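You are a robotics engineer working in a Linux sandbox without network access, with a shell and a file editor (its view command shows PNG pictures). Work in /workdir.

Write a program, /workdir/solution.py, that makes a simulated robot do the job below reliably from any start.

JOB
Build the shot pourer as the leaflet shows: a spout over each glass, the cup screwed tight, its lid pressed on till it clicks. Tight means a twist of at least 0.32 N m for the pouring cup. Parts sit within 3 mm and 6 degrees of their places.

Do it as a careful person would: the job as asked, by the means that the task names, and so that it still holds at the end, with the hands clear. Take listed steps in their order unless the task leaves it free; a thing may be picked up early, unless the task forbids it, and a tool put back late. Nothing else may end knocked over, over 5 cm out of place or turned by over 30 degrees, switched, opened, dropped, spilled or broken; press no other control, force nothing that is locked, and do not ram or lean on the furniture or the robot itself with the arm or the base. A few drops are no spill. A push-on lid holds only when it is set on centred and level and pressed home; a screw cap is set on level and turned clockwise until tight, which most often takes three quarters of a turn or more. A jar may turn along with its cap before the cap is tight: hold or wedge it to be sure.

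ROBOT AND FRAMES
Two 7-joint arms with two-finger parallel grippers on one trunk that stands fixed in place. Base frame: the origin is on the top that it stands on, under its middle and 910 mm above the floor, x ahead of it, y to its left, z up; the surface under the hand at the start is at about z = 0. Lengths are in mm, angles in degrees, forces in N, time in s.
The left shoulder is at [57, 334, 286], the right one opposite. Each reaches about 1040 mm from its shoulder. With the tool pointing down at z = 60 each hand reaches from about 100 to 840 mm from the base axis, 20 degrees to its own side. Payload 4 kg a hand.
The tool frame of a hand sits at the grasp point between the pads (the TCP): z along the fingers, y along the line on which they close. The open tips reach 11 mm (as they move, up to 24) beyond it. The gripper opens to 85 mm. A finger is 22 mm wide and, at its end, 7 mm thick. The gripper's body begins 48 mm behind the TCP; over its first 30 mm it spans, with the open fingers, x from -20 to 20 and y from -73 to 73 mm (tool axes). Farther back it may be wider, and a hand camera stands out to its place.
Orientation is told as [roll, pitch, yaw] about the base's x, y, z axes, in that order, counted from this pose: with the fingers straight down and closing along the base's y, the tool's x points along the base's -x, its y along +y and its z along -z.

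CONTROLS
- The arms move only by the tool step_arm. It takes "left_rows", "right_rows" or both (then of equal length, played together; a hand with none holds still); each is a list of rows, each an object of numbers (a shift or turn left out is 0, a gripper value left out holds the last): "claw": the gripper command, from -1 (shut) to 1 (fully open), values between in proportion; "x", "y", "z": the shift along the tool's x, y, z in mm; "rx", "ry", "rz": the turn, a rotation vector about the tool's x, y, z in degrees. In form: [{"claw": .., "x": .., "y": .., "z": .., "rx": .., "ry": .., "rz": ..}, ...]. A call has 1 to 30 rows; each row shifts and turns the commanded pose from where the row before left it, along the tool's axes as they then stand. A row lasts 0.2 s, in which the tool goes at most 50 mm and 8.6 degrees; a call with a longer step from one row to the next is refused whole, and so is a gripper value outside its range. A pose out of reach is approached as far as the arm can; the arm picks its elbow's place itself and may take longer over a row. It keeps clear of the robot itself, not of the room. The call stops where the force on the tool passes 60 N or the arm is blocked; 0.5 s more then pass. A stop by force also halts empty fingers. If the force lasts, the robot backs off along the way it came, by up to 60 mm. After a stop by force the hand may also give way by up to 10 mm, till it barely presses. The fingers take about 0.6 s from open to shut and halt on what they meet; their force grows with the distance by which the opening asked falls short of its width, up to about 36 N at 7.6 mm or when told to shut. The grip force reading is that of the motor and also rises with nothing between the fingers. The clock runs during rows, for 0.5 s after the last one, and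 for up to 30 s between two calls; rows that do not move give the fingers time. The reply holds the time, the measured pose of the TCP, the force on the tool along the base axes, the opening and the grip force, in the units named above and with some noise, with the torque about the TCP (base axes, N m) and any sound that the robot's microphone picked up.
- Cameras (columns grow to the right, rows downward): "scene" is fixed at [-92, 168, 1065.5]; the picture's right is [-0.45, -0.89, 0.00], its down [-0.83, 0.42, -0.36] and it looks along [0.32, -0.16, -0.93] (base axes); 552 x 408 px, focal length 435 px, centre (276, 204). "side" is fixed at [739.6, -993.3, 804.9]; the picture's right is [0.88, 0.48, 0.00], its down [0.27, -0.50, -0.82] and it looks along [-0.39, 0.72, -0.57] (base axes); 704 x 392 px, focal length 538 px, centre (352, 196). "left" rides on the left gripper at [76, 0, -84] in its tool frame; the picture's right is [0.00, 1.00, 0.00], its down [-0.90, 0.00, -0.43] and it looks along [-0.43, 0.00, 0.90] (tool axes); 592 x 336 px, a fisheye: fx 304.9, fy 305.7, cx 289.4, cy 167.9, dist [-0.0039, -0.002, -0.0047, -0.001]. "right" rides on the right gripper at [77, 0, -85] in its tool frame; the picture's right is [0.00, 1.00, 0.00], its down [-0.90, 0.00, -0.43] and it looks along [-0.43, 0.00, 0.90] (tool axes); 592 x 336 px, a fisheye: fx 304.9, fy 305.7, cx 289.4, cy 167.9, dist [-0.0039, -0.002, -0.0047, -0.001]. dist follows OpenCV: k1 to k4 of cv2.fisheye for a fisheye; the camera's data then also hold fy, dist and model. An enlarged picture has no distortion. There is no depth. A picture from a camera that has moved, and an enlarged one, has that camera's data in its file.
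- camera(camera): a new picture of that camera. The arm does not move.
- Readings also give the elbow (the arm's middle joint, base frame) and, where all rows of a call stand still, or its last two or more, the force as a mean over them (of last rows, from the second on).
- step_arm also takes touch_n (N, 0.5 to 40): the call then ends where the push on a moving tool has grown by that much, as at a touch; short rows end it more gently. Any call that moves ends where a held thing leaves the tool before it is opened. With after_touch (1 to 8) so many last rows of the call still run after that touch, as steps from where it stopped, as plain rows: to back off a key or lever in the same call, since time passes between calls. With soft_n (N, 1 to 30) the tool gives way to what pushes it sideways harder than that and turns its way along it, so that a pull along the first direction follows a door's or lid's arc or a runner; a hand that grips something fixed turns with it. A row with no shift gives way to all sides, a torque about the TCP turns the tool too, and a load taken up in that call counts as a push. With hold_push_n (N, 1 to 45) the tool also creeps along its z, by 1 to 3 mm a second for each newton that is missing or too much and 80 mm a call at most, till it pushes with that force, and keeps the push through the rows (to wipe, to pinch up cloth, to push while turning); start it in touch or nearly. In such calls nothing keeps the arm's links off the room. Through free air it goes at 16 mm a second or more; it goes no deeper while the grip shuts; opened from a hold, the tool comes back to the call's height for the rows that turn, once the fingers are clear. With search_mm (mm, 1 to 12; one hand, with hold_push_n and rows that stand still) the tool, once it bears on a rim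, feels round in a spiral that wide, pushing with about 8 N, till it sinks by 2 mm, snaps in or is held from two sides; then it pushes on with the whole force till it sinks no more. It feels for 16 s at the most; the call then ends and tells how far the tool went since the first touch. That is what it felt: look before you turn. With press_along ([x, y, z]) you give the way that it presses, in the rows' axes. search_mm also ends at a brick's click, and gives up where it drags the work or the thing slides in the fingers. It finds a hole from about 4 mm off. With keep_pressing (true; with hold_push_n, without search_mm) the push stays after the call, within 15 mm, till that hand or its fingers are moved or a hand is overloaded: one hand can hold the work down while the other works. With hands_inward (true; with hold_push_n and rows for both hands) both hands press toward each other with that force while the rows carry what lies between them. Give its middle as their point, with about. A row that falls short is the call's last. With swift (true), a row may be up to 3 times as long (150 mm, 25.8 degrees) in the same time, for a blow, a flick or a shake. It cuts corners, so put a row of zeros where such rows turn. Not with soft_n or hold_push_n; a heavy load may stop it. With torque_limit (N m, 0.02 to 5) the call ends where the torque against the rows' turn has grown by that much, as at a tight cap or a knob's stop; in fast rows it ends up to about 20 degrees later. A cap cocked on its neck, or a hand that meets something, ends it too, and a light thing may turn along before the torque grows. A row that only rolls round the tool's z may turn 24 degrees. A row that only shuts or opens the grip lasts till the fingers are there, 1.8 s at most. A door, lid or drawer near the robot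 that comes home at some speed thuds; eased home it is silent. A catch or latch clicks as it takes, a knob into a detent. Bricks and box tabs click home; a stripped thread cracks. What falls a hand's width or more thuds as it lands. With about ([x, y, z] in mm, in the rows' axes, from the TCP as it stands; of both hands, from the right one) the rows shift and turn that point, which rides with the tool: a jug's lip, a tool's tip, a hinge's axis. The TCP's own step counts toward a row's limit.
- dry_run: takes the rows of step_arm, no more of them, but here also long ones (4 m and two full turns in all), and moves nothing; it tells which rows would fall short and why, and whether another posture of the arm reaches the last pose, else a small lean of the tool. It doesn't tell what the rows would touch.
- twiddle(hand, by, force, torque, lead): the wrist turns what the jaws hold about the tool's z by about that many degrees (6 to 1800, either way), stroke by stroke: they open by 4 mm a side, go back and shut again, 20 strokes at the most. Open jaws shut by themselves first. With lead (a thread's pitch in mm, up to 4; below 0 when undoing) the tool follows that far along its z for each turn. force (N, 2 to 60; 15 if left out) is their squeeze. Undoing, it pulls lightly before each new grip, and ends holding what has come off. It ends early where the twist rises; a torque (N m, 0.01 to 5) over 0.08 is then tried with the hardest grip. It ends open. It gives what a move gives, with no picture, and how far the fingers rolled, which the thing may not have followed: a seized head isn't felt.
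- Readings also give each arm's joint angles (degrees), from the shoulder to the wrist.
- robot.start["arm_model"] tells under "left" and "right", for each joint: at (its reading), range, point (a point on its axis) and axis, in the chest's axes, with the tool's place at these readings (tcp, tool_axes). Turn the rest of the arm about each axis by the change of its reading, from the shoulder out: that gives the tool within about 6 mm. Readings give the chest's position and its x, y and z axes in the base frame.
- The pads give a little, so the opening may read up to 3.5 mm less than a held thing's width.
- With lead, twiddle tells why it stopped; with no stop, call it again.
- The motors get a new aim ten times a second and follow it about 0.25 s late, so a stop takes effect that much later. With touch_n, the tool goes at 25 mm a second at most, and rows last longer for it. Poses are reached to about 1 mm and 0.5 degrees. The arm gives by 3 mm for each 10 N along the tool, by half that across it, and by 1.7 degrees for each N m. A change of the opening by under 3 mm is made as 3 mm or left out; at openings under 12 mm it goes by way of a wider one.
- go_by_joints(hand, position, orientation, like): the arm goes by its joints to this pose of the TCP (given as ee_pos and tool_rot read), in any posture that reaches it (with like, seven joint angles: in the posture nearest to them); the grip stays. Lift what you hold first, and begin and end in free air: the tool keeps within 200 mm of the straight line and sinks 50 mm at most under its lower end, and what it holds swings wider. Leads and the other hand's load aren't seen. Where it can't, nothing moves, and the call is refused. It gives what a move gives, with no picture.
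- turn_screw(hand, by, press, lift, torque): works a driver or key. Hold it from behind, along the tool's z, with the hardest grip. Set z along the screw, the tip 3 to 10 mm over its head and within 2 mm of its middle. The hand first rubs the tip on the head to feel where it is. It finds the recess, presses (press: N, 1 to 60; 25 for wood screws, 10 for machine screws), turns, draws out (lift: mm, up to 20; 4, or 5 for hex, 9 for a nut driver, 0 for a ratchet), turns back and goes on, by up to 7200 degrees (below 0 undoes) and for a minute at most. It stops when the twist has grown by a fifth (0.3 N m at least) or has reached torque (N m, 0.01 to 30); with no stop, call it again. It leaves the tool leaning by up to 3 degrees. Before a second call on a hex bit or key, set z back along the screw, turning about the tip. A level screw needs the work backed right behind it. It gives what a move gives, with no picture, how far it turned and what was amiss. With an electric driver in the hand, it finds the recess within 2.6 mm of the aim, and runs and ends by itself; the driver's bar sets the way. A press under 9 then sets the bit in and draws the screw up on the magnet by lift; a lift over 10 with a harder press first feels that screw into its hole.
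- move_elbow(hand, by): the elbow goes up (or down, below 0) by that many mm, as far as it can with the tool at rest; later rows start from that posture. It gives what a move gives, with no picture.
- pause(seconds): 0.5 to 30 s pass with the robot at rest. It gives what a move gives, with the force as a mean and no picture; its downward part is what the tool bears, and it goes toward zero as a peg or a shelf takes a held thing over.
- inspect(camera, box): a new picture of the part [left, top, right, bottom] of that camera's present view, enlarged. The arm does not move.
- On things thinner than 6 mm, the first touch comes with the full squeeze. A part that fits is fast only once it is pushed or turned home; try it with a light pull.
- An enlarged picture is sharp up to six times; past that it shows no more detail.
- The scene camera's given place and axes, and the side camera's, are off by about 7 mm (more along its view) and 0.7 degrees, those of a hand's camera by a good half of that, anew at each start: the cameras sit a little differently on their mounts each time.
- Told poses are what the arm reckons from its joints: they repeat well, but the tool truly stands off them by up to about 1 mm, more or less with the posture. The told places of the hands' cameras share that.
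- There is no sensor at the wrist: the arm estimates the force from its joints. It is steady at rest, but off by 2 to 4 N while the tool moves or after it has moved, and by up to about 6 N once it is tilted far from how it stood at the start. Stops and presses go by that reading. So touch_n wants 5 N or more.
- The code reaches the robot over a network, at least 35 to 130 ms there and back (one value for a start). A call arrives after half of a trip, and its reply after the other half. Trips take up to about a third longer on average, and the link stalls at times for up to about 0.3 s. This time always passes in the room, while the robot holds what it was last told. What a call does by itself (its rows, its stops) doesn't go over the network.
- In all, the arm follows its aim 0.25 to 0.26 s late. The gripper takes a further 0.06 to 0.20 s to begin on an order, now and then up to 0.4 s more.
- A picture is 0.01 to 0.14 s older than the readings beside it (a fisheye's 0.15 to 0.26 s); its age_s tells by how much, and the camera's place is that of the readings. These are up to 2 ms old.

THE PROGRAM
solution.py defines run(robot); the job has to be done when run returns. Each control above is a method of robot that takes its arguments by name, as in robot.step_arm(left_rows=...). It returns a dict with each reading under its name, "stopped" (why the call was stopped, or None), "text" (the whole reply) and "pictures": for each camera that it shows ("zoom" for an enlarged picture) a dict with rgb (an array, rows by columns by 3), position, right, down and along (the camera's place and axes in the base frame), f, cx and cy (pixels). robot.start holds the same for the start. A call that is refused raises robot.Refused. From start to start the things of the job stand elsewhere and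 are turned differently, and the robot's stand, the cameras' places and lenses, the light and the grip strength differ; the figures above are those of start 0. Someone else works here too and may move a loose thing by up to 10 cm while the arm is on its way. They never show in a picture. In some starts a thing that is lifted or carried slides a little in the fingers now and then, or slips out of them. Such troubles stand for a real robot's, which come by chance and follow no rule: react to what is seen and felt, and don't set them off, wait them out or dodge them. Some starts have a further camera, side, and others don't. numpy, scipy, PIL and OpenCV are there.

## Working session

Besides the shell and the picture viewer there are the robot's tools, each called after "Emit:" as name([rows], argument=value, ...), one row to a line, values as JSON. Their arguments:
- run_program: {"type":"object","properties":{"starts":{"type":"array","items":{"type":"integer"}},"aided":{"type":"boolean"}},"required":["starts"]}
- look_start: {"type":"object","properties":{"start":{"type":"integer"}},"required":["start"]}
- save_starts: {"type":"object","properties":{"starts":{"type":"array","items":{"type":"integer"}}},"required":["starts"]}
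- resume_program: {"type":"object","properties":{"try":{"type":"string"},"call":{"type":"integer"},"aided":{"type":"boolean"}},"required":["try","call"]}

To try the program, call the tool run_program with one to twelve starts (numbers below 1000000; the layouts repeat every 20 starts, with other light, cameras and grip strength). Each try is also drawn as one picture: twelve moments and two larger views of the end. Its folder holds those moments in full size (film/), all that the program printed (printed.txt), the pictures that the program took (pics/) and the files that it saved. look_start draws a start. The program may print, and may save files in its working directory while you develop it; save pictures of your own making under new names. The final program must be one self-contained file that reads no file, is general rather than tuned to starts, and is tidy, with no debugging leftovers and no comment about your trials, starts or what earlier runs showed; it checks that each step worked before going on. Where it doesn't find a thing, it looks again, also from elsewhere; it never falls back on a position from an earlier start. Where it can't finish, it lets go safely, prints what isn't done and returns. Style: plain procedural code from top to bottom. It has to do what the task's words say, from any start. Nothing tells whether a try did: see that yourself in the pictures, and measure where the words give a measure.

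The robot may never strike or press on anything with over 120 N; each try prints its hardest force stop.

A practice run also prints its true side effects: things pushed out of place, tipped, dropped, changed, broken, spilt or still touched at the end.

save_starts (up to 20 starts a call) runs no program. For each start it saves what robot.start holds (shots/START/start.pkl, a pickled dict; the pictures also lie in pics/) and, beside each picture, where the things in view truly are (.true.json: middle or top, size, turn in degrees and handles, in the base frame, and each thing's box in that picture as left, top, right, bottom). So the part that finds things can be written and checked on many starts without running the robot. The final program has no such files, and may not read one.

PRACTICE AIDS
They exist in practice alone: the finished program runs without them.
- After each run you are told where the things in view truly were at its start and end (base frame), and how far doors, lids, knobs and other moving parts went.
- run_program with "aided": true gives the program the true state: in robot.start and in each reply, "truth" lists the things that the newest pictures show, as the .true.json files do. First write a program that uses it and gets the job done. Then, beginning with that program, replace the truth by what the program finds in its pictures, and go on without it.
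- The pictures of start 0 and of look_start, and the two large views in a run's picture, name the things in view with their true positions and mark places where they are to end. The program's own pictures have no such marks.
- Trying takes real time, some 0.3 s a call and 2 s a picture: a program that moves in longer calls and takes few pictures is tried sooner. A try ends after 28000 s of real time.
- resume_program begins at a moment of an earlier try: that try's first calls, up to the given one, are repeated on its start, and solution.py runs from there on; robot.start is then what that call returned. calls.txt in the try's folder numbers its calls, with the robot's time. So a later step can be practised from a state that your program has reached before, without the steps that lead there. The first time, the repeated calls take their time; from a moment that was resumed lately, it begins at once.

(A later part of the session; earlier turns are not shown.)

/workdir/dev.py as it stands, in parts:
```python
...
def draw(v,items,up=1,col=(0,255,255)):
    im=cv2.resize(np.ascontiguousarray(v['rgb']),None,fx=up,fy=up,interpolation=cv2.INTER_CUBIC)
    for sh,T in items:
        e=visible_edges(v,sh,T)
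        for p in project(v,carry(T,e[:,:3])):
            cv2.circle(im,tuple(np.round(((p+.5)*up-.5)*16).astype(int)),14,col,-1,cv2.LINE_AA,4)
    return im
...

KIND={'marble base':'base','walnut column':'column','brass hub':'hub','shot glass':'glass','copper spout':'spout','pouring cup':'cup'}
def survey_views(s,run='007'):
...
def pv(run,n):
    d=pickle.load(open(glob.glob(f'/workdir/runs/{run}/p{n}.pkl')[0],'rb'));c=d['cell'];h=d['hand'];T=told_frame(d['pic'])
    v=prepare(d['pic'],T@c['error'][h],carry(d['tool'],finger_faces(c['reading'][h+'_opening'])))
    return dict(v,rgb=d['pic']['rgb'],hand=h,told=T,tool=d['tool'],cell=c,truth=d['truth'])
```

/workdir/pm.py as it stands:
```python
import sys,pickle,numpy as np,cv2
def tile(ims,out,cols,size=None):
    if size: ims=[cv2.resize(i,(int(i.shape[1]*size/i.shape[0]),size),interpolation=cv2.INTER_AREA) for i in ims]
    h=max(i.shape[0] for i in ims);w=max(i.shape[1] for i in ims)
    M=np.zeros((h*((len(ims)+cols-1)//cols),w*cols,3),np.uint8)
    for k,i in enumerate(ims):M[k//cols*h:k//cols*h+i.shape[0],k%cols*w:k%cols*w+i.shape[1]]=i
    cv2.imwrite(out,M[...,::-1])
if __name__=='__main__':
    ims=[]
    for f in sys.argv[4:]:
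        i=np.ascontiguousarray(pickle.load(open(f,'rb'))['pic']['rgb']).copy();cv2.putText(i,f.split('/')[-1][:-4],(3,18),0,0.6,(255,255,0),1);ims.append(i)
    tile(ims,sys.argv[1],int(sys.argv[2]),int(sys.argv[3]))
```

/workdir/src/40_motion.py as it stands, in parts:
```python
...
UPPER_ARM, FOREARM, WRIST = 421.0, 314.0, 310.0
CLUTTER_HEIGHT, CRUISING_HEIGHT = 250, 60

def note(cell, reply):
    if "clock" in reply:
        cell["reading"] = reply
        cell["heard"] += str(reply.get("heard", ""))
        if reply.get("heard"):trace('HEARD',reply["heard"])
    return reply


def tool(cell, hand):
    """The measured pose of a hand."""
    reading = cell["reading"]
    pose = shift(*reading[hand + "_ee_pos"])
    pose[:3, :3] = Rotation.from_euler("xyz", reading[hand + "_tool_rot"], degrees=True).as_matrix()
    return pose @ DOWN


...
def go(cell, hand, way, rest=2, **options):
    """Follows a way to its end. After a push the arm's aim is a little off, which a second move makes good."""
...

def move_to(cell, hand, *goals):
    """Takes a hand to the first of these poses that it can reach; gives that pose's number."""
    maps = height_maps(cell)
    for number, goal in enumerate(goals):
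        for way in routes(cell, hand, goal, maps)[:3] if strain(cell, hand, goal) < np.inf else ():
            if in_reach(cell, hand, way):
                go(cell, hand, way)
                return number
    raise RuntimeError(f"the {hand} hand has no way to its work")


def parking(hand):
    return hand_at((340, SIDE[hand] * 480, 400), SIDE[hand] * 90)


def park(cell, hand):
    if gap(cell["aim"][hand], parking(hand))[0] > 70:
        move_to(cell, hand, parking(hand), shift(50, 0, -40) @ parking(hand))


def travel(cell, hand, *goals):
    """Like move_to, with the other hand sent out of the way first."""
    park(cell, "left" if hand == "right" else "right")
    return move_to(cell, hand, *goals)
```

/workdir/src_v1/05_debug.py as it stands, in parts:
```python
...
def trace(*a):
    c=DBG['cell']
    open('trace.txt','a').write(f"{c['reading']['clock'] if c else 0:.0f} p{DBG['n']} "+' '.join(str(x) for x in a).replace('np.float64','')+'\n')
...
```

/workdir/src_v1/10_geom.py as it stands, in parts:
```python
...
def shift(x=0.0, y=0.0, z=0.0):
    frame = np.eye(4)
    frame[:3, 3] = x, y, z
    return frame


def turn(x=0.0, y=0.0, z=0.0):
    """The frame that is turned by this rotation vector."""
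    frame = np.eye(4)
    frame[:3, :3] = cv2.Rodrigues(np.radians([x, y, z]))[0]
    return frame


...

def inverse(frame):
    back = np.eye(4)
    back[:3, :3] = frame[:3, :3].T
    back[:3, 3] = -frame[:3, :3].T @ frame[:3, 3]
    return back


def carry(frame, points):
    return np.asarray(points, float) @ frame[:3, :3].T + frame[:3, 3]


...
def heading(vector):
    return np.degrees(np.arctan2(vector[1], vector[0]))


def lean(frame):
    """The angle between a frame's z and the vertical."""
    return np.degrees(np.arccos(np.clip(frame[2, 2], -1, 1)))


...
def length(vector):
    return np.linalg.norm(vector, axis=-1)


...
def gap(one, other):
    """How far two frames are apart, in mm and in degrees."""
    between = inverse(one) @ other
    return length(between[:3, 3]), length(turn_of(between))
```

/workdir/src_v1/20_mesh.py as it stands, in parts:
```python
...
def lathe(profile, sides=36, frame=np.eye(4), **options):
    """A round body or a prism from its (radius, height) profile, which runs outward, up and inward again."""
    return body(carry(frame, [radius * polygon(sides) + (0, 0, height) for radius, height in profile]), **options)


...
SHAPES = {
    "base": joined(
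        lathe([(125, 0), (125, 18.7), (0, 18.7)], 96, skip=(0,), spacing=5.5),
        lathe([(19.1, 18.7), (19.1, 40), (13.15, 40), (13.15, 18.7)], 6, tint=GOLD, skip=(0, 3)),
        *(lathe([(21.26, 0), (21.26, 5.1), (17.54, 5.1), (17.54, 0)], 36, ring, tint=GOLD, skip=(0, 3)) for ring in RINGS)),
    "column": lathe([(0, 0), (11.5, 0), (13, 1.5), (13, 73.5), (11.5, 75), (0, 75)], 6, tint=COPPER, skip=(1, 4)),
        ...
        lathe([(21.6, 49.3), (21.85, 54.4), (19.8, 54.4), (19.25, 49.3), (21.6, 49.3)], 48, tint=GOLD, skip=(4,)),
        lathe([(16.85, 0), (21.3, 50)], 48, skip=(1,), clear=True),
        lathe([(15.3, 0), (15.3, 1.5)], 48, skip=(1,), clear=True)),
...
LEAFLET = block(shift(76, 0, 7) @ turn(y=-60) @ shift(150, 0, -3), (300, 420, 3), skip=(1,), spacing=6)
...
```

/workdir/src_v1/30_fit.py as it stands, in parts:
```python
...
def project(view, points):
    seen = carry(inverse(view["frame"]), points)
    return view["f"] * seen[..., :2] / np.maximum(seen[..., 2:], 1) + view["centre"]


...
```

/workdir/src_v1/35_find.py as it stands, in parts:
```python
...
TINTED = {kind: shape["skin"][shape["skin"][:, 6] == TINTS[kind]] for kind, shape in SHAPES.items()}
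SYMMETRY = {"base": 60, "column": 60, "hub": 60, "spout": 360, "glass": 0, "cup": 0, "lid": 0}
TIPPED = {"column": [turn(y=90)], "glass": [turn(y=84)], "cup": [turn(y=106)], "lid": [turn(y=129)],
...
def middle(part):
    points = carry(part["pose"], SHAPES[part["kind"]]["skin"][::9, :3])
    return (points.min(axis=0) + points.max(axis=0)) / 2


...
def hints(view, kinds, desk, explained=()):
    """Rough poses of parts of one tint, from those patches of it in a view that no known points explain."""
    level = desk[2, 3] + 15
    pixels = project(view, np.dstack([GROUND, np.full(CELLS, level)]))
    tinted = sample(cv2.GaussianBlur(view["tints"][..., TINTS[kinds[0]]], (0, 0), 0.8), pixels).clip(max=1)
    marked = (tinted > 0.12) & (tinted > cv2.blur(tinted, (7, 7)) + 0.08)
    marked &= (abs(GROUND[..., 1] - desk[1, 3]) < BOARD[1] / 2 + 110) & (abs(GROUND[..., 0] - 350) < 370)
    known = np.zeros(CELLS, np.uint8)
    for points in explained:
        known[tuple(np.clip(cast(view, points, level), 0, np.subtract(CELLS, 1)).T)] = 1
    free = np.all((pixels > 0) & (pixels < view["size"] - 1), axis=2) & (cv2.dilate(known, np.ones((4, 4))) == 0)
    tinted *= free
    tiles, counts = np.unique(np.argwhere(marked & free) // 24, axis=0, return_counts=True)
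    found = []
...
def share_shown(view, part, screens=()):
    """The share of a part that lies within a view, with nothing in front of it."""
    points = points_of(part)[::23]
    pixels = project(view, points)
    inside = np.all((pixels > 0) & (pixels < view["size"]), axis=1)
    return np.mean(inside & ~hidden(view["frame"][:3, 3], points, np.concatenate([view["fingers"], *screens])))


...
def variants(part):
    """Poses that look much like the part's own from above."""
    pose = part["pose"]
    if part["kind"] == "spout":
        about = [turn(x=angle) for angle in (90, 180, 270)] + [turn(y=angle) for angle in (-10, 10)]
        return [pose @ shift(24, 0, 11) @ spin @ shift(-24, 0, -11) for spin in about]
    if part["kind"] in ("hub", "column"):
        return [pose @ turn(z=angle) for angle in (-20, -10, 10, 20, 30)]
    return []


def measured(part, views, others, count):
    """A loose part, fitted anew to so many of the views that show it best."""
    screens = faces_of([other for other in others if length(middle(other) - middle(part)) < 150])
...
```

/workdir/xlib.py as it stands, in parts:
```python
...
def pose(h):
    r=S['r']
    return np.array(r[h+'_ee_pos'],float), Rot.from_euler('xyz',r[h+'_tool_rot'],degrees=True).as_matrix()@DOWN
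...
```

```bash
cd /workdir && python - <<'E'
import re
def sub(f,a,b,n=1):
    s=open(f).read();assert s.count(a)>=1,(f,a);open(f,'w').write(s.replace(a,b))
sub('src/10_geom.py','''def inverse(frame):
    back = np.eye(4)
    back[:3, :3] = frame[:3, :3].T
    back[:3, 3] = -frame[:3, :3].T @ frame[:3, 3]
    return back
''','''def inverse(frame):
    return np.linalg.inv(frame)
''')
sub('src/40_motion.py','''def move_to(cell, hand, *goals):''','''def twisted(cell, hand):
    """How far the upper arm is twisted; the elbow drifts aside as the arm moves, till a joint runs out of travel."""
    return abs(cell["reading"][hand + "_joint angles"][2])


def move_to(cell, hand, *goals):''')
sub('src/40_motion.py','''                go(cell, hand, way)
                return number''','''                go(cell, hand, way)
                if twisted(cell, hand) > 35:
                    note(cell, cell["robot"].move_elbow(hand=hand, by=300))
                    trace('  elbow',hand,cell["reading"][hand + "_joint angles"],(tool(cell,hand)-goal)[:3,3].round(1))
                return number''')
sub('src/40_motion.py','''def park(cell, hand):
    if gap(cell["aim"][hand], parking(hand))[0] > 70:
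        move_to(cell, hand, parking(hand), shift(50, 0, -40) @ parking(hand))
''','''def park(cell, hand):
    """Takes a hand up and aside, and untwists its arm there."""
    if gap(cell["aim"][hand], parking(hand))[0] > 70:
        move_to(cell, hand, parking(hand), shift(50, 0, -40) @ parking(hand))
    if twisted(cell, hand) > 35:
        position, orientation = (cell["reading"][hand + key] for key in ("_ee_pos", "_tool_rot"))
        note(cell, cell["robot"].go_by_joints(hand=hand, position=position, orientation=orientation, like=UNTWISTED))
        cell["aim"][hand] = tool(cell, hand)
        trace('  untwist',hand,cell["reading"][hand + "_joint angles"])
''')
sub('src/40_motion.py','''    park(cell, "left" if hand == "right" else "right")
''','''    park(cell, "left" if hand == "right" else "right")
    if twisted(cell, hand) > 70:
        park(cell, hand)
''')
sub('src/40_motion.py','''CLUTTER_HEIGHT, CRU''','''UNTWISTED = [-27, 0, 0, 90, 0, 90, 105]
CLUTTER_HEIGHT, CRU''')
E
for s in 21 29 20 23; do echo "= $s"; grep -E "survey|MISHAP|gone|plan hub| cal " runs/017_start$s/trace.txt | cut -c1-420 | head -9; done
```

```text
= 21
48 p8 cal 8 [340.32  70.9   -0.09  29.83  -2.4    1.28  -7.76   0.13  -0.05   0.14   1.25  -3.17   1.57  -0.13   0.08  -0.05] 0.21
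64 p16 survey [442.  69.] [('cu', 63, 520, -222, 0), ('sp', 81, 175, -254, 10), ('sp', 80, 207, -148, 0), ('sp', 83, 290, -141, 5), ('sp', 88, 298, -325, 4), ('sp', 66, 151, 25, 89), ('sp', 84, 161, -69, 11), ('li', 76, 432, -362, 3), ('co', 89, 484, 246, 0), ('gl', 87, 177, 260, 0), ('gl', 88, 268, 244, 0), ('gl', 87, 331, 236, 0), ('gl', 88, 416, 398, 0), ('gl', 88, 499, 332, 0), ('gl', 84, 334, 329, 0)]
120 p24 MISHAP hub none is to be seen 
137 p32 survey [442.  69.] [('hu', 48, 302, 443, 19), ('cu', 61, 520, -222, 0), ('sp', 83, 175, -255, 9), ('sp', 76, 207, -148, 0), ('sp', 86, 291, -141, 8), ('sp', 78, 298, -326, 0), ('sp', 66, 150, 26, 91), ('sp', 80, 161, -69, 11), ('li', 75, 432, -363, 2), ('gl', 86, 178, 260, 0), ('gl', 88, 499, 332, 0), ('gl', 89, 416, 397, 0), ('gl', 88, 334, 328, 0), ('gl', 88, 332, 235, 0), ('gl', 87, 269, 244, 0)]
137 p32 plan hub left 76 seat [311. 438.  55.] lean 19 w 26
156 p33 plan hub left 69 seat [314. 440.  56.] lean 19 w 26
159 p34 plan hub left 65 seat [314. 440.  56.] lean 19 w 26
165 p35 plan hub left 69 seat [313. 440.  56.] lean 19 w 26
168 p36 plan hub left 65 seat [313. 440.  56.] lean 19 w 26
= 29
50 p8 cal 8 [338.91  68.71   0.89  29.74   3.87  -1.93   1.2    0.15  -0.24  -0.07  -4.73  -3.87  -1.82   0.37  -0.11   0.36] 0.37
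67 p16 survey [442.  68.] [('cu', 63, 501, -238, 0), ('sp', 72, 150, -191, 10), ('sp', 82, 219, -141, 0), ('sp', 87, 378, -212, 0), ('sp', 82, 239, -249, 0), ('sp', 85, 399, -125, 0), ('sp', 81, 230, -328, 0), ('co', 79, 459, 338, 0), ('li', 64, 365, -328, 0), ('gl', 87, 531, 329, 0), ('gl', 85, 508, 469, 0), ('gl', 78, 168, 206, 0), ('gl', 85, 200, 413, 0), ('gl', 83, 355, 244, 0), ('gl', 81, 334, 327, 0)]
126 p24 MISHAP hub none is to be seen 
146 p32 survey [442.  68.] [('cu', 60, 501, -239, 0), ('sp', 82, 219, -142, 0), ('sp', 91, 378, -213, 0), ('sp', 88, 230, -328, 0), ('sp', 92, 400, -126, 0), ('sp', 77, 150, -192, 10), ('sp', 84, 239, -249, 0), ('li', 71, 364, -327, 2), ('gl', 80, 531, 329, 0), ('gl', 84, 507, 468, 0), ('gl', 80, 167, 205, 0), ('gl', 87, 200, 412, 0), ('gl', 86, 356, 245, 0), ('gl', 82, 334, 327, 0)]
146 p32 MISHAP hub none is to be seen 
184 p40 survey [442.  68.] [('cu', 79, 502, -238, 0), ('hu', 82, 304, 444, 0), ('sp', 79, 379, -212, 3), ('sp', 84, 220, -140, 0), ('sp', 75, 151, -191, 8), ('sp', 84, 230, -328, 0), ('sp', 86, 399, -126, 9), ('sp', 86, 238, -249, 0), ('li', 74, 364, -327, 0), ('gl', 81, 167, 206, 0), ('gl', 87, 200, 412, 0), ('gl', 85, 530, 329, 0), ('gl', 86, 507, 468, 0), ('gl', 82, 354, 244, 0), ('gl', 88, 333, 328, 0)]
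184 p40 plan hub left 70 seat [304. 445.  56.] lean 0 w 26
206 p41 plan hub left 66 seat [304. 444.  56.] lean 0 w 26
210 p42 plan hub left 63 seat [304. 444.  57.] lean 0 w 26
= 20
49 p8 cal 8 [339.8   20.1   -0.06  30.19   0.    -3.27  -9.15  -0.39  -0.06   0.1    0.58   1.38   0.19   0.19   0.07   0.21] 0.31
65 p16 survey [443.  21.] [('hu', 84, 304, 395, 0), ('cu', 71, 430, -195, 0), ('sp', 85, 370, -372, 0), ('sp', 80, 167, -4, 6), ('sp', 88, 196, -318, 0), ('sp', 93, 286, -373, 4), ('sp', 89, 295, -201, 0), ('sp', 87, 177, -154, 0), ('co', 85, 530, 349, 0), ('li', 78, 466, -326, 1), ('gl', 89, 533, 287, 0), ('gl', 87, 456, 282, 0), ('gl', 86, 172, 136, 0), ('gl', 89, 407, 406, 0), ('gl', 83, 279, 211, 0), ('gl', 85, 3
121 p24 plan hub left 75 seat [305. 396.  54.] lean 0 w 26
126 p25 plan hub left 68 seat [305. 396.  55.] lean 0 w 26
130 p26 plan hub left 65 seat [305. 396.  56.] lean 0 w 26
277 p59 MISHAP glass the left hand did not get where it was sent (stopped in row 6 (left hand): the held thing left the tool; the commanded pose is now the measured one) 
294 p67 survey [443.  21.] [('cu', 67, 430, -195, 0), ('sp', 92, 370, -372, 0), ('sp', 73, 196, -319, 0), ('sp', 79, 166, -3, 6), ('sp', 89, 287, -372, 0), ('sp', 93, 295, -202, 0), ('sp', 88, 176, -154, 2), ('li', 73, 467, -326, 0), ('gl', 81, 172, 137, 0), ('gl', 83, 279, 211, 0)]
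374 p83 MISHAP glass none is to be seen 
392 p91 survey [443.  21.] [('cu', 70, 430, -195, 0), ('sp', 82, 167, -4, 8), ('sp', 92, 196, -318, 0), ('sp', 85, 369, -374, 8), ('sp', 89, 288, -373, 0), ('sp', 90, 294, -201, 0), ('sp', 91, 176, -154, 0), ('li', 76, 467, -326, 0)]
= 23
48 p8 cal 8 [338.64 -29.91   0.61  30.14   1.37  -0.75  -4.58  -0.7   -0.43   0.18  -2.5   -2.56  -4.13   0.07  -0.38  -0.01] 0.39
63 p16 survey [441. -30.] [('hu', 72, 304, 343, 11), ('cu', 71, 448, -254, 0), ('sp', 89, 239, -227, 0), ('sp', 93, 522, -382, 0), ('sp', 85, 170, -332, 87), ('sp', 90, 400, -450, 0), ('sp', 83, 276, -442, 3), ('li', 68, 300, -290, 0), ('co', 77, 399, 386, 0), ('sp', 61, 108, -168, 0), ('gl', 82, 169, -51, 0), ('gl', 79, 525, 290, 0), ('gl', 78, 421, 222, 0), ('gl', 78, 404, 310, 0), ('gl', 81, 438, 150, 0), ('gl', 4
124 p24 plan hub left 90 seat [303. 344.  55.] lean 0 w 26
129 p25 plan hub left 82 seat [303. 345.  56.] lean 0 w 26
133 p26 plan hub left 79 seat [303. 345.  56.] lean 0 w 26
142 p26 MISHAP hub the left hand did not get where it was sent (stopped in row 5 (left hand): the held thing left the tool; the commanded pose is now the measured one) 
159 p34 survey [441. -30.] [('hu', 72, 302, 344, 14), ('cu', 60, 449, -254, 0), ('sp', 94, 522, -382, 0), ('sp', 83, 241, -227, 0), ('sp', 91, 399, -450, 2), ('sp', 82, 169, -333, 89), ('li', 77, 299, -291, 0), ('sp', 87, 276, -444, 8), ('sp', 67, 108, -168, 0), ('gl', 80, 524, 290, 0), ('gl', 81, 169, -51, 0), ('gl', 78, 404, 310, 0), ('gl', 84, 421, 222, 0), ('gl', 82, 437, 150, 0), ('gl', 50, 95, 187, 84)]
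159 p34 plan hub left 358 aside [300. 348.  58.] lean 4 w 26
187 p35 gone glass [ 95. 189.  22.] (0.35, 0.42)
```

```bash
cd /workdir && python - <<'E'
from dev import *
ims=[]
for run,ns in (('017_start21',range(9,17)),('017_start29',range(9,17)),('017_start29',range(25,33))):
    for n in ns:
        v=pv(run,n)
        t=[t for t in v['truth'] if t['name']=='brass hub']
        if not t:continue
        p=project(v,np.array(t[0]['centre'],float))
        if (p>0).all() and (p<v['size']).all():
            print(run,n,v['size'],p.round())
            ims.append(v['rgb'])
tile(ims,'v/a.png',3,430)
E
sed -n '/p59 MISHAP/,$p' runs/017_start20/trace.txt | grep -E "survey|MISHAP|plan glass|SEATED glass|gone" | cut -c1-330 | head -20
```

```text
017_start21 15 [592 592] [525. 386.]
017_start21 16 [592 592] [112. 386.]
017_start29 15 [592 592] [519. 387.]
017_start29 16 [592 592] [105. 387.]
017_start29 27 [592 592] [426. 294.]
017_start29 28 [592 592] [ 14. 294.]
277 p59 MISHAP glass the left hand did not get where it was sent (stopped in row 6 (left hand): the held thing left the tool; the commanded pose is now the measured one) 
294 p67 survey [443.  21.] [('cu', 67, 430, -195, 0), ('sp', 92, 370, -372, 0), ('sp', 73, 196, -319, 0), ('sp', 79, 166, -3, 6), ('sp', 89, 287, -372, 0), ('sp', 93, 295, -202, 0), ('sp', 88, 176, -154, 2), ('li', 73, 467, -326, 0), ('gl', 81, 172, 137, 0), ('gl', 83, 279, 211, 0)]
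294 p67 plan glass left 39 seat [280. 212.  71.] lean 0 w 44
312 p68 plan glass left 31 seat [280. 211.  71.] lean 0 w 44
316 p69 plan glass left 27 seat [280. 211.  71.] lean 0 w 44
337 p75  SEATED glass 0.85 [0.7 0.2 0.4] e[-0.   0.2  0.2] t0/0
337 p75 plan glass right 42 seat [173. 137.  72.] lean 0 w 44
348 p76 plan glass right 25 seat [171. 137.  72.] lean 0 w 44
352 p77 plan glass right 22 seat [172. 137.  72.] lean 0 w 44
374 p83  SEATED glass 0.82 [0.9 0.4 0.4] e[-0.2  0.3  0.7] t0/0
374 p83 MISHAP glass none is to be seen 
392 p91 survey [443.  21.] [('cu', 70, 430, -195, 0), ('sp', 82, 167, -4, 8), ('sp', 92, 196, -318, 0), ('sp', 85, 369, -374, 8), ('sp', 89, 288, -373, 0), ('sp', 90, 294, -201, 0), ('sp', 91, 176, -154, 0), ('li', 76, 467, -326, 0)]
392 p91 MISHAP glass none is to be seen 
419 p99 survey [443.  21.] [('cu', 70, 430, -195, 0), ('sp', 80, 167, -3, 4), ('sp', 84, 370, -373, 0), ('sp', 88, 196, -318, 0), ('sp', 85, 287, -373, 0), ('sp', 89, 296, -201, 0), ('sp', 89, 177, -154, 0), ('li', 77, 466, -326, 0), ('gl', 48, 423, 450, 81)]
419 p99 plan glass left 583 aside [423. 475.  43.] lean 2 w 44
434 p100 plan glass left 576 aside [424. 469.  39.] lean 1 w 44
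437 p101 plan glass left 572 aside [424. 469.  40.] lean 1 w 44
457 p103 plan glass left 389 aside [385. 306.  41.] lean 28 w 44
461 p104 plan glass left 390 aside [384. 307.  41.] lean 27 w 44
465 p105 plan glass left 388 aside [384. 307.  40.] lean 28 w 44
```

View /workdir/v/a.png

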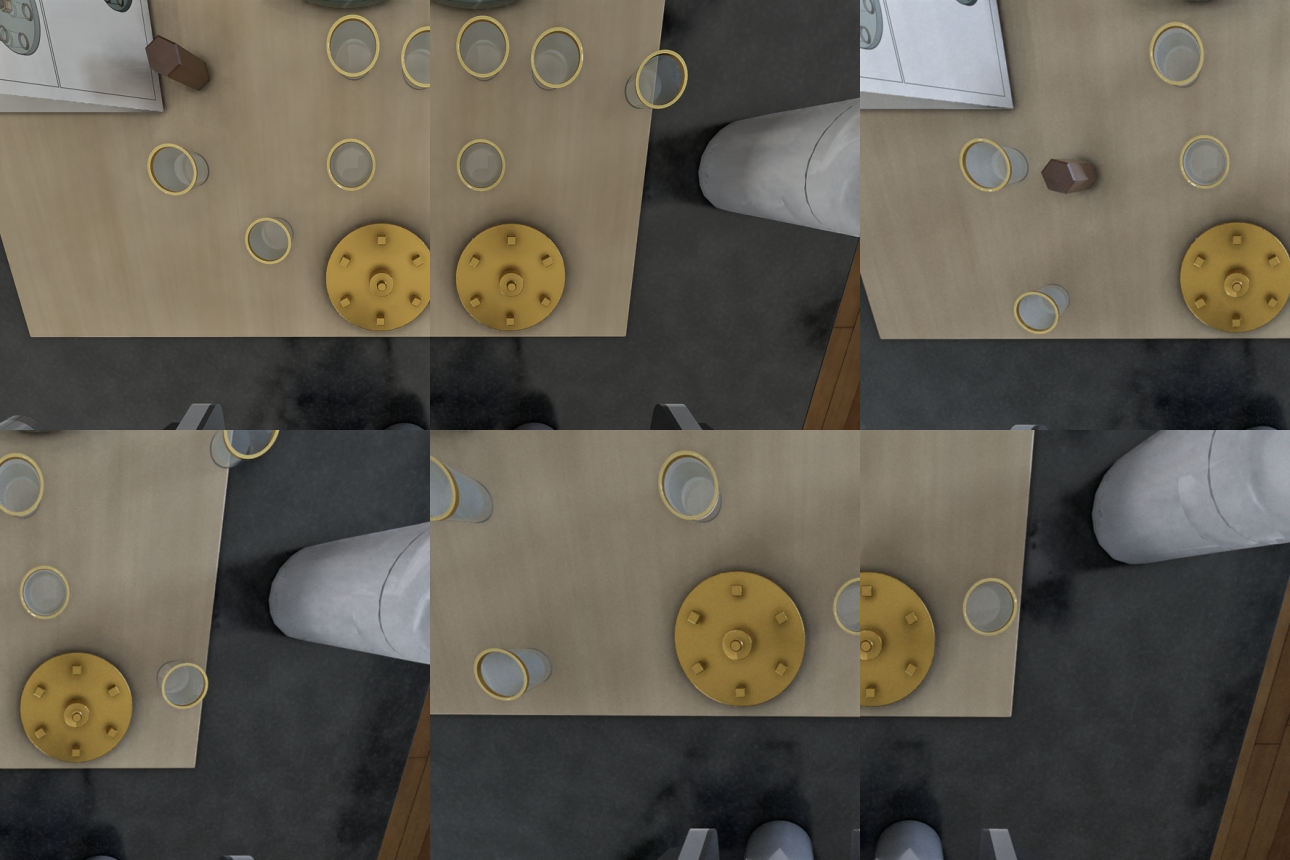

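```bash
cd /workdir && cat > t1.py <<'E'
from dev import *
for run,ns in (('017_start21',range(9,17)),('017_start29',range(9,17)),('017_start29',range(25,33)),('017_start21',range(25,33))):
    V=[pv(run,n) for n in ns];c=pv(run,ns[-1]+1)['cell'];desk=c['desk']
    known=c['built']
    explained=[carry(desk, LEAFLET["skin"][:, :3])]+[carry(p["pose"], TINTED[p["kind"]][:, :3]) for p in known]
    H=sorted((dict(h,v=i) for i,v in enumerate(V) for h in hints(v,("hub","cup"),desk,explained)),key=lambda h:-h['score'])
    print(run)
    for h in [h for h in H if length(middle(h)[:2]-(304,445))<50][:10]:
        m=measured(h,V,known,1)
        print(h['kind'],h['v'],round(h['score'],2),middle(h).round(),round(lean(h['pose'])),'->',middle(m).round(),round(lean(m['pose'])),m['dbg'])
E
python t1.py
```

```text
017_start21
cup 6 2.79 [302. 463.  57.] 0 -> [303. 458.  57.] 0 (0.14, 0.82)
cup 7 2.62 [295. 440.  57.] 0 -> [297. 445.  57.] 0 (0.14, 0.84)
cup 7 1.59 [272. 466.  58.] 106 -> [272. 465.  56.] 108 (0.07, 0.73)
cup 7 1.57 [272. 479.  57.] 106 -> [274. 480.  57.] 107 (0.16, 0.58)
cup 6 1.5 [340. 469.  58.] 106 -> [341. 468.  56.] 108 (0.11, 0.65)
cup 7 1.5 [340. 469.  58.] 106 -> [341. 468.  56.] 108 (0.11, 0.65)
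cup 7 1.48 [262. 469.  58.] 106 -> [263. 469.  57.] 106 (0.17, 0.6)
cup 6 1.41 [272. 466.  58.] 106 -> [272. 465.  56.] 108 (0.07, 0.73)
cup 6 1.29 [262. 471.  58.] 106 -> [263. 472.  58.] 104 (0.13, 0.56)
cup 6 1.12 [297. 446.  58.] 106 -> [296. 446.  57.] 107 (0.06, 0.4)
017_start29
cup 6 2.82 [300. 460.  58.] 0 -> [304. 457.  58.] 0 (0.14, 0.77)
cup 7 2.79 [292. 452.  58.] 0 -> [293. 451.  58.] 0 (0.1, 0.8)
cup 6 2.78 [298. 460.  58.] 0 -> [302. 457.  57.] 0 (0.13, 0.53)
cup 6 2.75 [298. 463.  58.] 0 -> [296. 464.  58.] 0 (0.08, 0.24)
cup 7 1.75 [272. 466.  59.] 106 -> [272. 466.  58.] 106 (0.08, 0.7)
cup 7 1.65 [340. 464.  59.] 106 -> [341. 463.  58.] 106 (0.07, 0.46)
cup 7 1.65 [270. 476.  59.] 106 -> [270. 477.  58.] 107 (0.13, 0.57)
cup 6 1.64 [340. 464.  59.] 106 -> [341. 463.  58.] 106 (0.07, 0.46)
cup 6 1.6 [272. 466.  59.] 106 -> [272. 466.  58.] 106 (0.08, 0.7)
cup 7 1.5 [340. 479.  58.] 106 -> [338. 480.  57.] 108 (0.13, 0.58)
017_start29
cup 3 3.59 [288. 450.  58.] 0 -> [288. 450.  58.] 0 (0.06, 0.74)
cup 2 2.8 [292. 448.  58.] 0 -> [296. 447.  58.] 0 (0.1, 0.81)
cup 3 1.76 [298. 435.  59.] 106 -> [297. 435.  57.] 107 (0.05, 0.75)
cup 2 1.67 [328. 473.  59.] 106 -> [328. 474.  59.] 104 (0.06, 0.08)
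cup 2 1.67 [298. 435.  59.] 106 -> [297. 435.  57.] 107 (0.05, 0.75)
cup 2 1.56 [338. 481.  58.] 106 -> [338. 481.  58.] 107 (0.13, 0.55)
cup 2 1.55 [298. 456.  59.] 106 -> [297. 454.  59.] 106 (0.04, 0.59)
cup 3 1.51 [293. 451.  59.] 106 -> [293. 450.  59.] 106 (0.07, 0.61)
cup 3 1.36 [288. 442.  59.] 106 -> [288. 442.  58.] 106 (0.06, 0.69)
cup 3 0.88 [298. 415.  59.] 106 -> [298. 414.  59.] 105 (0.02, 0.01)
017_start21
hub 3 3.98 [298. 443.  32.] 18 -> [301. 443.  31.] 21 (0.2, 0.9)
cup 3 3.51 [292. 450.  57.] 0 -> [295. 448.  57.] 0 (0.11, 0.8)
cup 3 3.51 [290. 452.  57.] 0 -> [292. 452.  57.] 0 (0.09, 0.78)
cup 2 2.53 [298. 435.  57.] 0 -> [300. 437.  57.] 0 (0.09, 0.81)
cup 2 2.51 [295. 452.  57.] 0 -> [297. 454.  57.] 0 (0.1, 0.8)
cup 2 2.5 [292. 452.  57.] 0 -> [293. 452.  57.] 0 (0.09, 0.78)
cup 2 1.57 [330. 475.  58.] 106 -> [330. 476.  57.] 107 (0.07, 0.34)
cup 3 1.48 [270. 443.  58.] 106 -> [271. 442.  58.] 106 (0.06, 0.02)
cup 3 1.42 [288. 442.  58.] 106 -> [288. 442.  58.] 106 (0.09, 0.68)
cup 3 1.33 [293. 451.  58.] 106 -> [293. 451.  57.] 106 (0.05, 0.46)
```

```bash
cd /workdir && python - <<'E'
def sub(f,a,b,n=1):
    s=open(f).read();assert s.count(a)>=1,(f,a);open(f,'w').write(s.replace(a,b))
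sub('src/35_find.py','marked = (tinted > 0.12) & (tinted > cv2.blur(tinted, (7, 7)) + 0.08)','marked = tinted > np.clip(cv2.blur(tinted, (7, 7)) + 0.08, 0.12, 0.6)')
E
python t1.py | head -8; cat > t2.py <<'E'
from dev import *
ims=[]
for run,ns,pl in (('017_start20',range(60,68),(423,450)),('017_start20',range(84,92),(423,450)),('017_start20',range(92,100),(423,450)),('017_start23',range(9,17),(97,191))):
    V=[pv(run,n) for n in ns];c=pv(run,ns[-1]+1)['cell'];desk=c['desk']
    known=c['built']
    explained=[carry(desk, LEAFLET["skin"][:, :3])]+[carry(p["pose"], TINTED[p["kind"]][:, :3]) for p in known]
    H=sorted((dict(h,v=i) for i,v in enumerate(V) for h in hints(v,("glass",),desk,explained)),key=lambda h:-h['score'])
    print(run,[(t['centre'],t['turn'],t['tilt']) for v in V for t in v['truth'] if t['name']=='shot glass' and length(np.subtract(t['centre'][:2],pl))<50][:1])
    for h in [h for h in H if length(middle(h)[:2]-pl)<60][:8]:
        m=measured(h,V,known,1)
        print(h['kind'],h['v'],round(h['score'],2),middle(h).round(),round(lean(h['pose'])),round(heading(h['pose'][:3,2])),'->',middle(m).round(),round(lean(m['pose'])),round(heading(m['pose'][:3,2])),m['dbg'])
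    for v in V:
        p=project(v,np.r_[pl,30.]).astype(int)
        if (p>40).all() and (p<v['size']-40).all():
            ims.append(cv2.resize(np.pad(v['rgb'],((70,70),(70,70),(0,0)))[p[1]:p[1]+140,p[0]:p[0]+140],None,fx=2,fy=2,interpolation=cv2.INTER_CUBIC))
tile(ims,'v/a.png',4)
E
python t2.py
```

```text
017_start21
hub 7 6.24 [305. 446.  30.] 0 -> [305. 446.  31.] 0 (0.75, 0.99)
hub 7 6.18 [305. 446.  30.] 0 -> [305. 446.  31.] 0 (0.66, 1.0)
hub 7 6.16 [305. 446.  30.] 0 -> [305. 446.  31.] 0 (0.65, 1.0)
hub 7 6.12 [305. 446.  30.] 0 -> [305. 446.  31.] 0 (0.6, 1.0)
hub 6 6.06 [305. 446.  30.] 0 -> [305. 446.  31.] 0 (0.75, 0.99)
hub 6 6.0 [305. 446.  30.] 0 -> [305. 446.  31.] 0 (0.66, 1.0)
hub 6 5.98 [305. 446.  30.] 0 -> [305. 446.  31.] 0 (0.65, 1.0)Traceback (most recent call last):
  File "/workdir/t2.py", line 8, in <module>
    print(run,[(t['centre'],t['turn'],t['tilt']) for v in V for t in v['truth'] if t['name']=='shot glass' and length(np.subtract(t['centre'][:2],pl))<50][:1])
                            ~^^^^^^^^
KeyError: 'turn'
```

View /workdir/v/a.png

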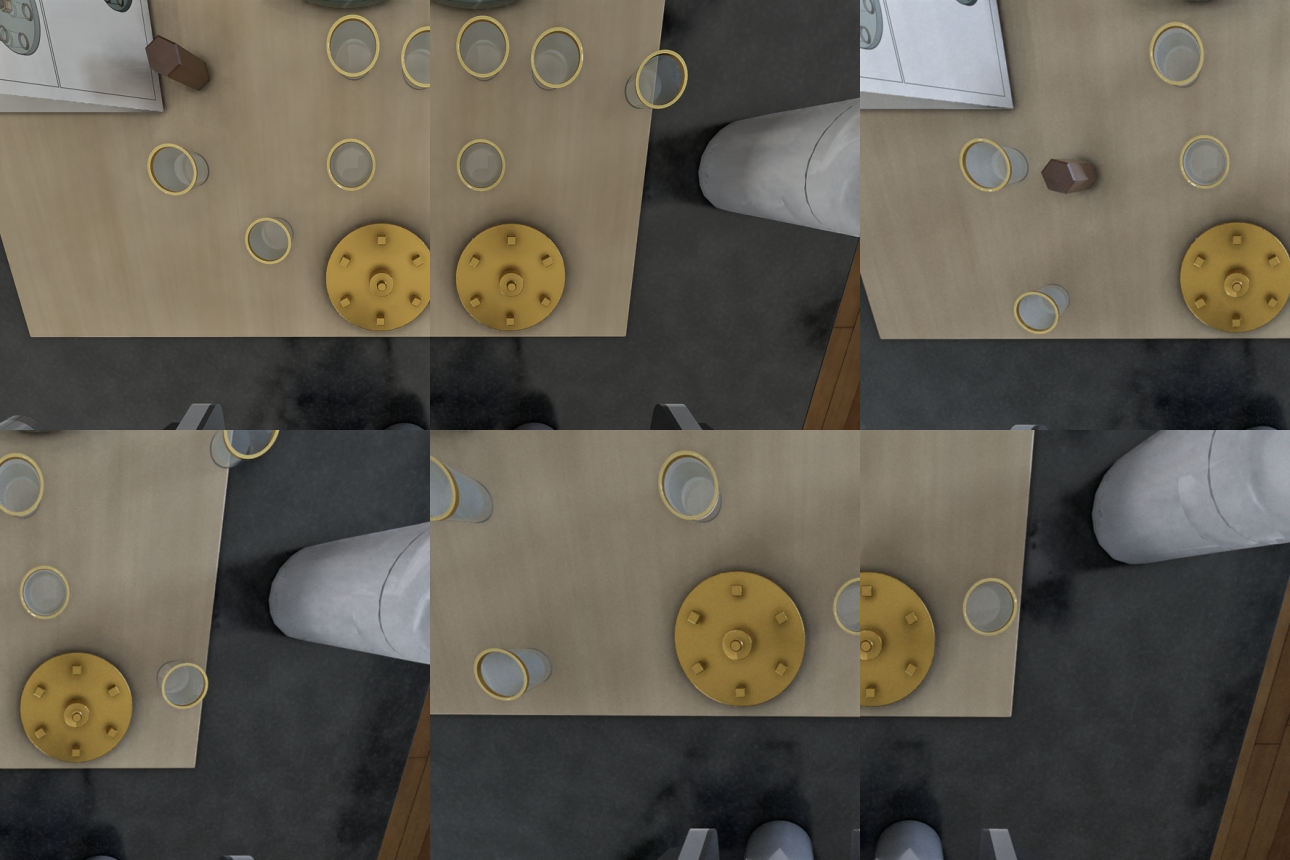

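```bash
cd /workdir && sed -i "s/t\['turn'\],t\['tilt'\]/t.get('turn'),t.get('tilt')/" t2.py && python t2.py
```

```text
017_start20 [([419.0, 442.0, 28.0], None, 84)]
glass 2 0.97 [426. 503.  22.] 84 -90 -> [426. 503.  22.] 84 -90 (0.15, 0.38)
glass 2 0.81 [403. 488.  30.] 84 -75 -> [401. 488.  29.] 85 -78 (0.13, 0.29)
glass 2 0.8 [425. 485.  30.] 84 -105 -> [427. 486.  31.] 83 -103 (0.14, 0.21)
glass 2 0.55 [416. 491.  29.] 84 -60 -> [416. 491.  29.] 84 -60 (0.06, 0.19)
glass 2 0.51 [438. 480.  30.] 84 -120 -> [439. 480.  30.] 84 -118 (0.1, 0.24)
017_start20 [([422.0, 443.0, 28.0], None, 85)]
glass 7 0.91 [423. 488.  30.] 84 -90 -> [423. 488.  30.] 83 -90 (0.23, 0.39)
glass 6 0.89 [423. 488.  30.] 84 -90 -> [423. 488.  30.] 83 -90 (0.23, 0.39)
glass 7 0.83 [435. 485.  30.] 84 -105 -> [436. 486.  30.] 83 -104 (0.16, 0.28)
glass 6 0.83 [435. 485.  30.] 84 -105 -> [436. 486.  30.] 83 -104 (0.16, 0.28)
glass 7 0.75 [410. 485.  30.] 84 -75 -> [409. 486.  31.] 82 -76 (0.16, 0.27)
glass 6 0.71 [410. 485.  30.] 84 -75 -> [409. 486.  31.] 82 -76 (0.16, 0.27)
glass 6 0.66 [423. 458.  30.] 84 75 -> [423. 457.  30.] 84 75 (0.13, 0.24)
glass 7 0.65 [423. 458.  30.] 84 75 -> [423. 457.  30.] 84 75 (0.13, 0.24)
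017_start20 [([422.0, 443.0, 28.0], None, 85)]
glass 2 0.89 [425. 453.  30.] 84 90 -> [423. 452.  29.] 84 90 (0.36, 0.38)
glass 2 0.89 [418. 488.  30.] 84 -90 -> [418. 488.  30.] 83 -90 (0.21, 0.39)
glass 2 0.76 [410. 488.  30.] 84 -75 -> [408. 488.  29.] 84 -79 (0.16, 0.32)
glass 2 0.74 [433. 485.  30.] 84 -105 -> [434. 486.  31.] 82 -103 (0.18, 0.2)
glass 2 0.6 [423. 455.  30.] 84 75 -> [422. 455.  30.] 84 75 (0.16, 0.25)
017_start23 [([97.0, 191.0, 19.0], None, 84)]
glass 5 0.91 [ 96. 189.  22.] 84 -165 -> [ 95. 189.  22.] 85 -166 (0.24, 0.49)
glass 5 0.88 [ 99. 189.  22.] 84 180 -> [ 97. 189.  23.] 84 -179 (0.29, 0.49)
glass 5 0.79 [ 49. 181.  22.] 84 15 -> [ 50. 181.  19.] 87 14 (0.16, 0.4)
glass 5 0.73 [ 49. 189.  22.] 84 0 -> [ 49. 190.  21.] 86 1 (0.18, 0.37)
glass 5 0.7 [ 99. 189.  22.] 84 165 -> [ 98. 189.  23.] 83 165 (0.11, 0.24)
```

View /workdir/v/a.png

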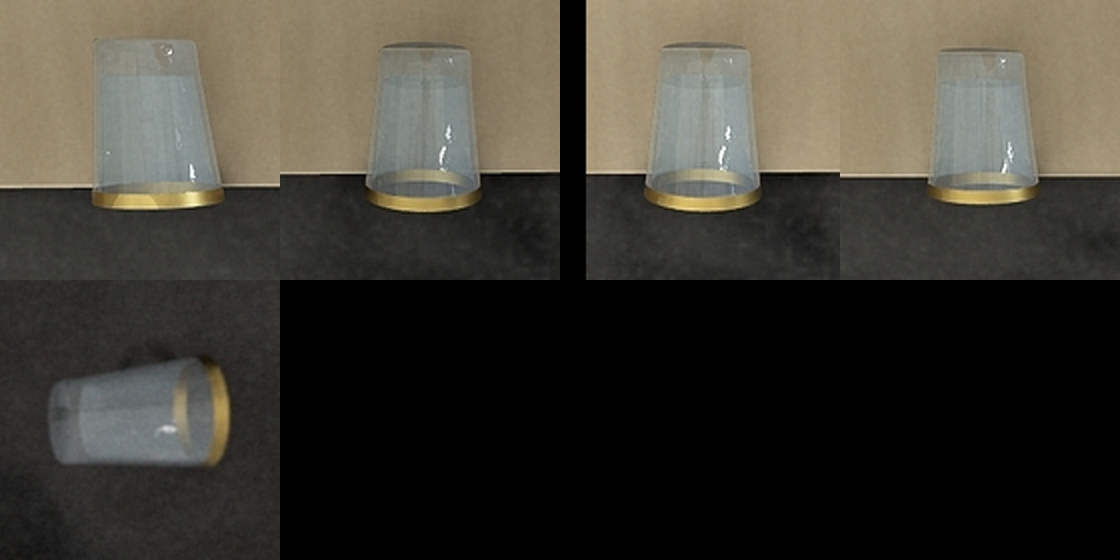

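```bash
cd /workdir && cat > t3.py <<'E'
from dev import *
ims=[]
def crop(v,im,P,up):
    p=(project(v,P)*up).astype(int);r=70*up
    return np.pad(im,((r,r),(r,r),(0,0)))[p[1]:p[1]+2*r,p[0]:p[0]+2*r]
for run,ns,pl,hd in (('017_start20',range(60,68),(419,442,28),90),('017_start20',range(84,92),(422,443,28),90),('017_start20',range(92,100),(422,443,28),90),('017_start23',range(9,17),(97,191,19),-172)):
    V=[pv(run,n) for n in ns];c=pv(run,ns[-1]+1)['cell'];desk=c['desk']
    h=dict(kind='glass',pose=shift(*pl)@turn(z=hd)@turn(y=84.5)@shift(z=-27.2))
    m=measured(h,V,[],1)
    print(middle(h).round(),middle(m).round(),round(lean(m['pose'])),round(heading(m['pose'][:3,2])),m['dbg'])
    v=max(V,key=lambda v:share_shown(v,h)/length(v['frame'][:3,3]-pl))
    ims.append(crop(v,draw(v,[(SHAPES['glass'],m['pose'])],3),np.array(pl,float),3))
    t=np.clip(v['tints'][...,1]*255,0,255).astype(np.uint8)
    ims.append(crop(v,cv2.resize(np.dstack([t]*3),None,fx=3,fy=3),np.array(pl,float),3))
tile(ims,'v/a.png',4,330)
E
python t3.py
```

```text
[419. 442.  30.] [419. 444.  31.] 84 90 (0.58, 0.72)
[422. 443.  30.] [424. 444.  30.] 85 89 (0.6, 0.58)
[422. 443.  30.] [424. 444.  30.] 85 89 (0.54, 0.57)
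[ 97. 188.  21.] [ 95. 189.  22.] 85 -173 (0.48, 0.57)
```

View /workdir/v/a.png

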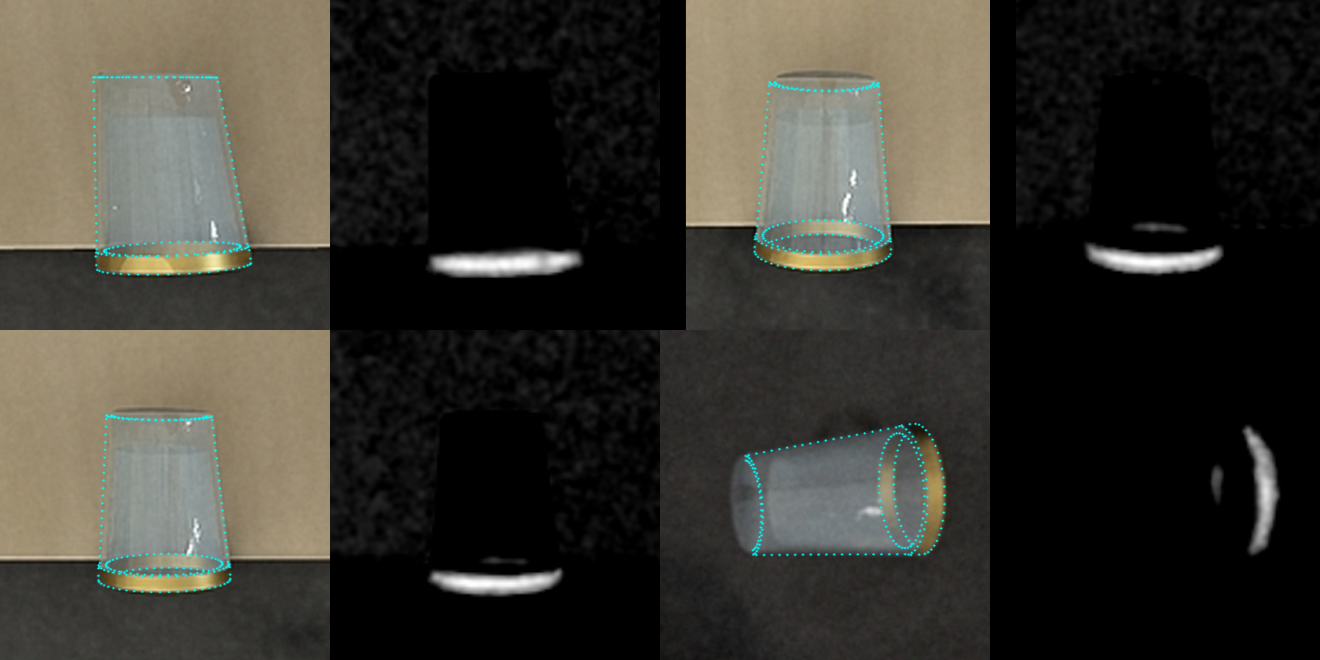

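```bash
cd /workdir && python - <<'E'
def sub(f,a,b,n=1):
    s=open(f).read();assert s.count(a)>=1,(f,a);open(f,'w').write(s.replace(a,b))
sub('src/20_mesh.py','lathe([(16.85, 0), (21.3, 50)], 48, skip=(1,), clear=True),','lathe([(0, 0), (16.85, 0), (21.3, 50)], 48, skip=(2,), clear=True),')
sub('src/35_find.py','''SYMMETRY = {''','''TINTED["glass"] = TINTED["glass"][length(TINTED["glass"][:, :2]) > 19.9]  # the wall dulls the inside of the band
SYMMETRY = {''')
sub('src/35_find.py','''    if part["kind"] in ("hub", "column"):
        return [pose @ turn(z=angle) for angle in (-20, -10, 10, 20, 30)]
    return []''','''    if part["kind"] in ("hub", "column"):
        level = shift(*carry(pose, (0, 0, 18))) @ turn(z=heading(pose[:3, 0])) @ shift(z=-18)
        return [pose @ turn(z=angle) for angle in (-20, -10, 10, 20, 30)] + [level] * (5 < lean(pose) < 30)
    if part["kind"] == "glass" and lean(pose) > 45:
        rim = shift(*carry(pose, (0, 0, 52)))
        return [rim @ turn(z=angle) @ inverse(rim) @ pose @ shift(z=slide) for angle in (-7, 7, 173, 187) for slide in (-5, 0, 5)]
    return []''')
E
python t3.py; python t2.py | head -30
```

```text
[419. 442.  30.] [419. 444.  31.] 84 90 (0.58, 0.9)
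[422. 443.  30.] [424. 444.  30.] 85 89 (0.57, 0.95)
[422. 443.  30.] [424. 444.  30.] 85 88 (0.55, 0.97)
[ 97. 188.  21.] [ 95. 189.  22.] 85 -173 (0.47, 0.93)
017_start20 [([419.0, 442.0, 28.0], None, 84)]
glass 2 1.46 [415. 488.  29.] 84 -90 -> [413. 488.  29.] 84 -92 (0.19, 0.82)
glass 2 1.34 [425. 485.  30.] 84 -105 -> [427. 485.  30.] 83 -103 (0.14, 0.55)
glass 2 1.11 [408. 488.  29.] 84 -75 -> [407. 487.  29.] 85 -77 (0.1, 0.59)
glass 2 0.84 [435. 480.  30.] 84 -120 -> [437. 480.  30.] 84 -118 (0.1, 0.29)
glass 2 0.66 [385. 480.  30.] 84 -60 -> [385. 480.  30.] 84 -60 (0.06, 0.28)
017_start20 [([422.0, 443.0, 28.0], None, 85)]
glass 7 1.51 [423. 488.  29.] 84 -90 -> [423. 488.  30.] 83 -90 (0.23, 0.8)
glass 6 1.49 [423. 488.  29.] 84 -90 -> [423. 488.  30.] 83 -90 (0.23, 0.8)
glass 7 1.27 [430. 486.  30.] 84 -105 -> [432. 486.  30.] 82 -103 (0.16, 0.62)
glass 6 1.26 [433. 486.  30.] 84 -105 -> [434. 486.  30.] 83 -104 (0.17, 0.57)
glass 7 1.12 [410. 486.  30.] 84 -75 -> [409. 486.  30.] 82 -76 (0.16, 0.51)
glass 6 1.08 [413. 486.  30.] 84 -75 -> [411. 486.  31.] 82 -78 (0.18, 0.57)
glass 6 0.87 [445. 480.  30.] 84 -120 -> [446. 480.  30.] 83 -118 (0.11, 0.38)
glass 7 0.86 [443. 480.  30.] 84 -120 -> [443. 481.  30.] 83 -119 (0.1, 0.37)
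017_start20 [([422.0, 443.0, 28.0], None, 85)]
glass 2 1.42 [420. 488.  29.] 84 -90 -> [419. 489.  30.] 84 -91 (0.23, 0.86)
glass 2 1.22 [430. 485.  30.] 84 -105 -> [432. 486.  31.] 82 -103 (0.16, 0.62)
glass 2 1.08 [413. 488.  29.] 84 -75 -> [410. 488.  29.] 84 -79 (0.15, 0.61)
glass 2 0.87 [443. 480.  30.] 84 -120 -> [444. 480.  31.] 82 -118 (0.1, 0.35)
glass 2 0.71 [398. 483.  30.] 84 -60 -> [398. 483.  30.] 84 -59 (0.06, 0.36)
017_start23 [([97.0, 191.0, 19.0], None, 84)]
glass 5 1.17 [ 99. 187.  22.] 84 -165 -> [ 96. 189.  23.] 84 -172 (0.42, 0.83)
glass 5 1.13 [ 52. 179.  22.] 84 15 -> [ 52. 179.  21.] 85 15 (0.15, 0.66)
glass 5 1.09 [ 99. 189.  22.] 84 180 -> [ 97. 189.  23.] 83 -179 (0.3, 0.73)
glass 5 1.09 [ 49. 189.  22.] 84 0 -> [ 50. 190.  21.] 86 1 (0.18, 0.74)
glass 5 0.91 [ 52. 197.  22.] 84 -15 -> [ 52. 199.  22.] 84 -12 (0.13, 0.47)
```

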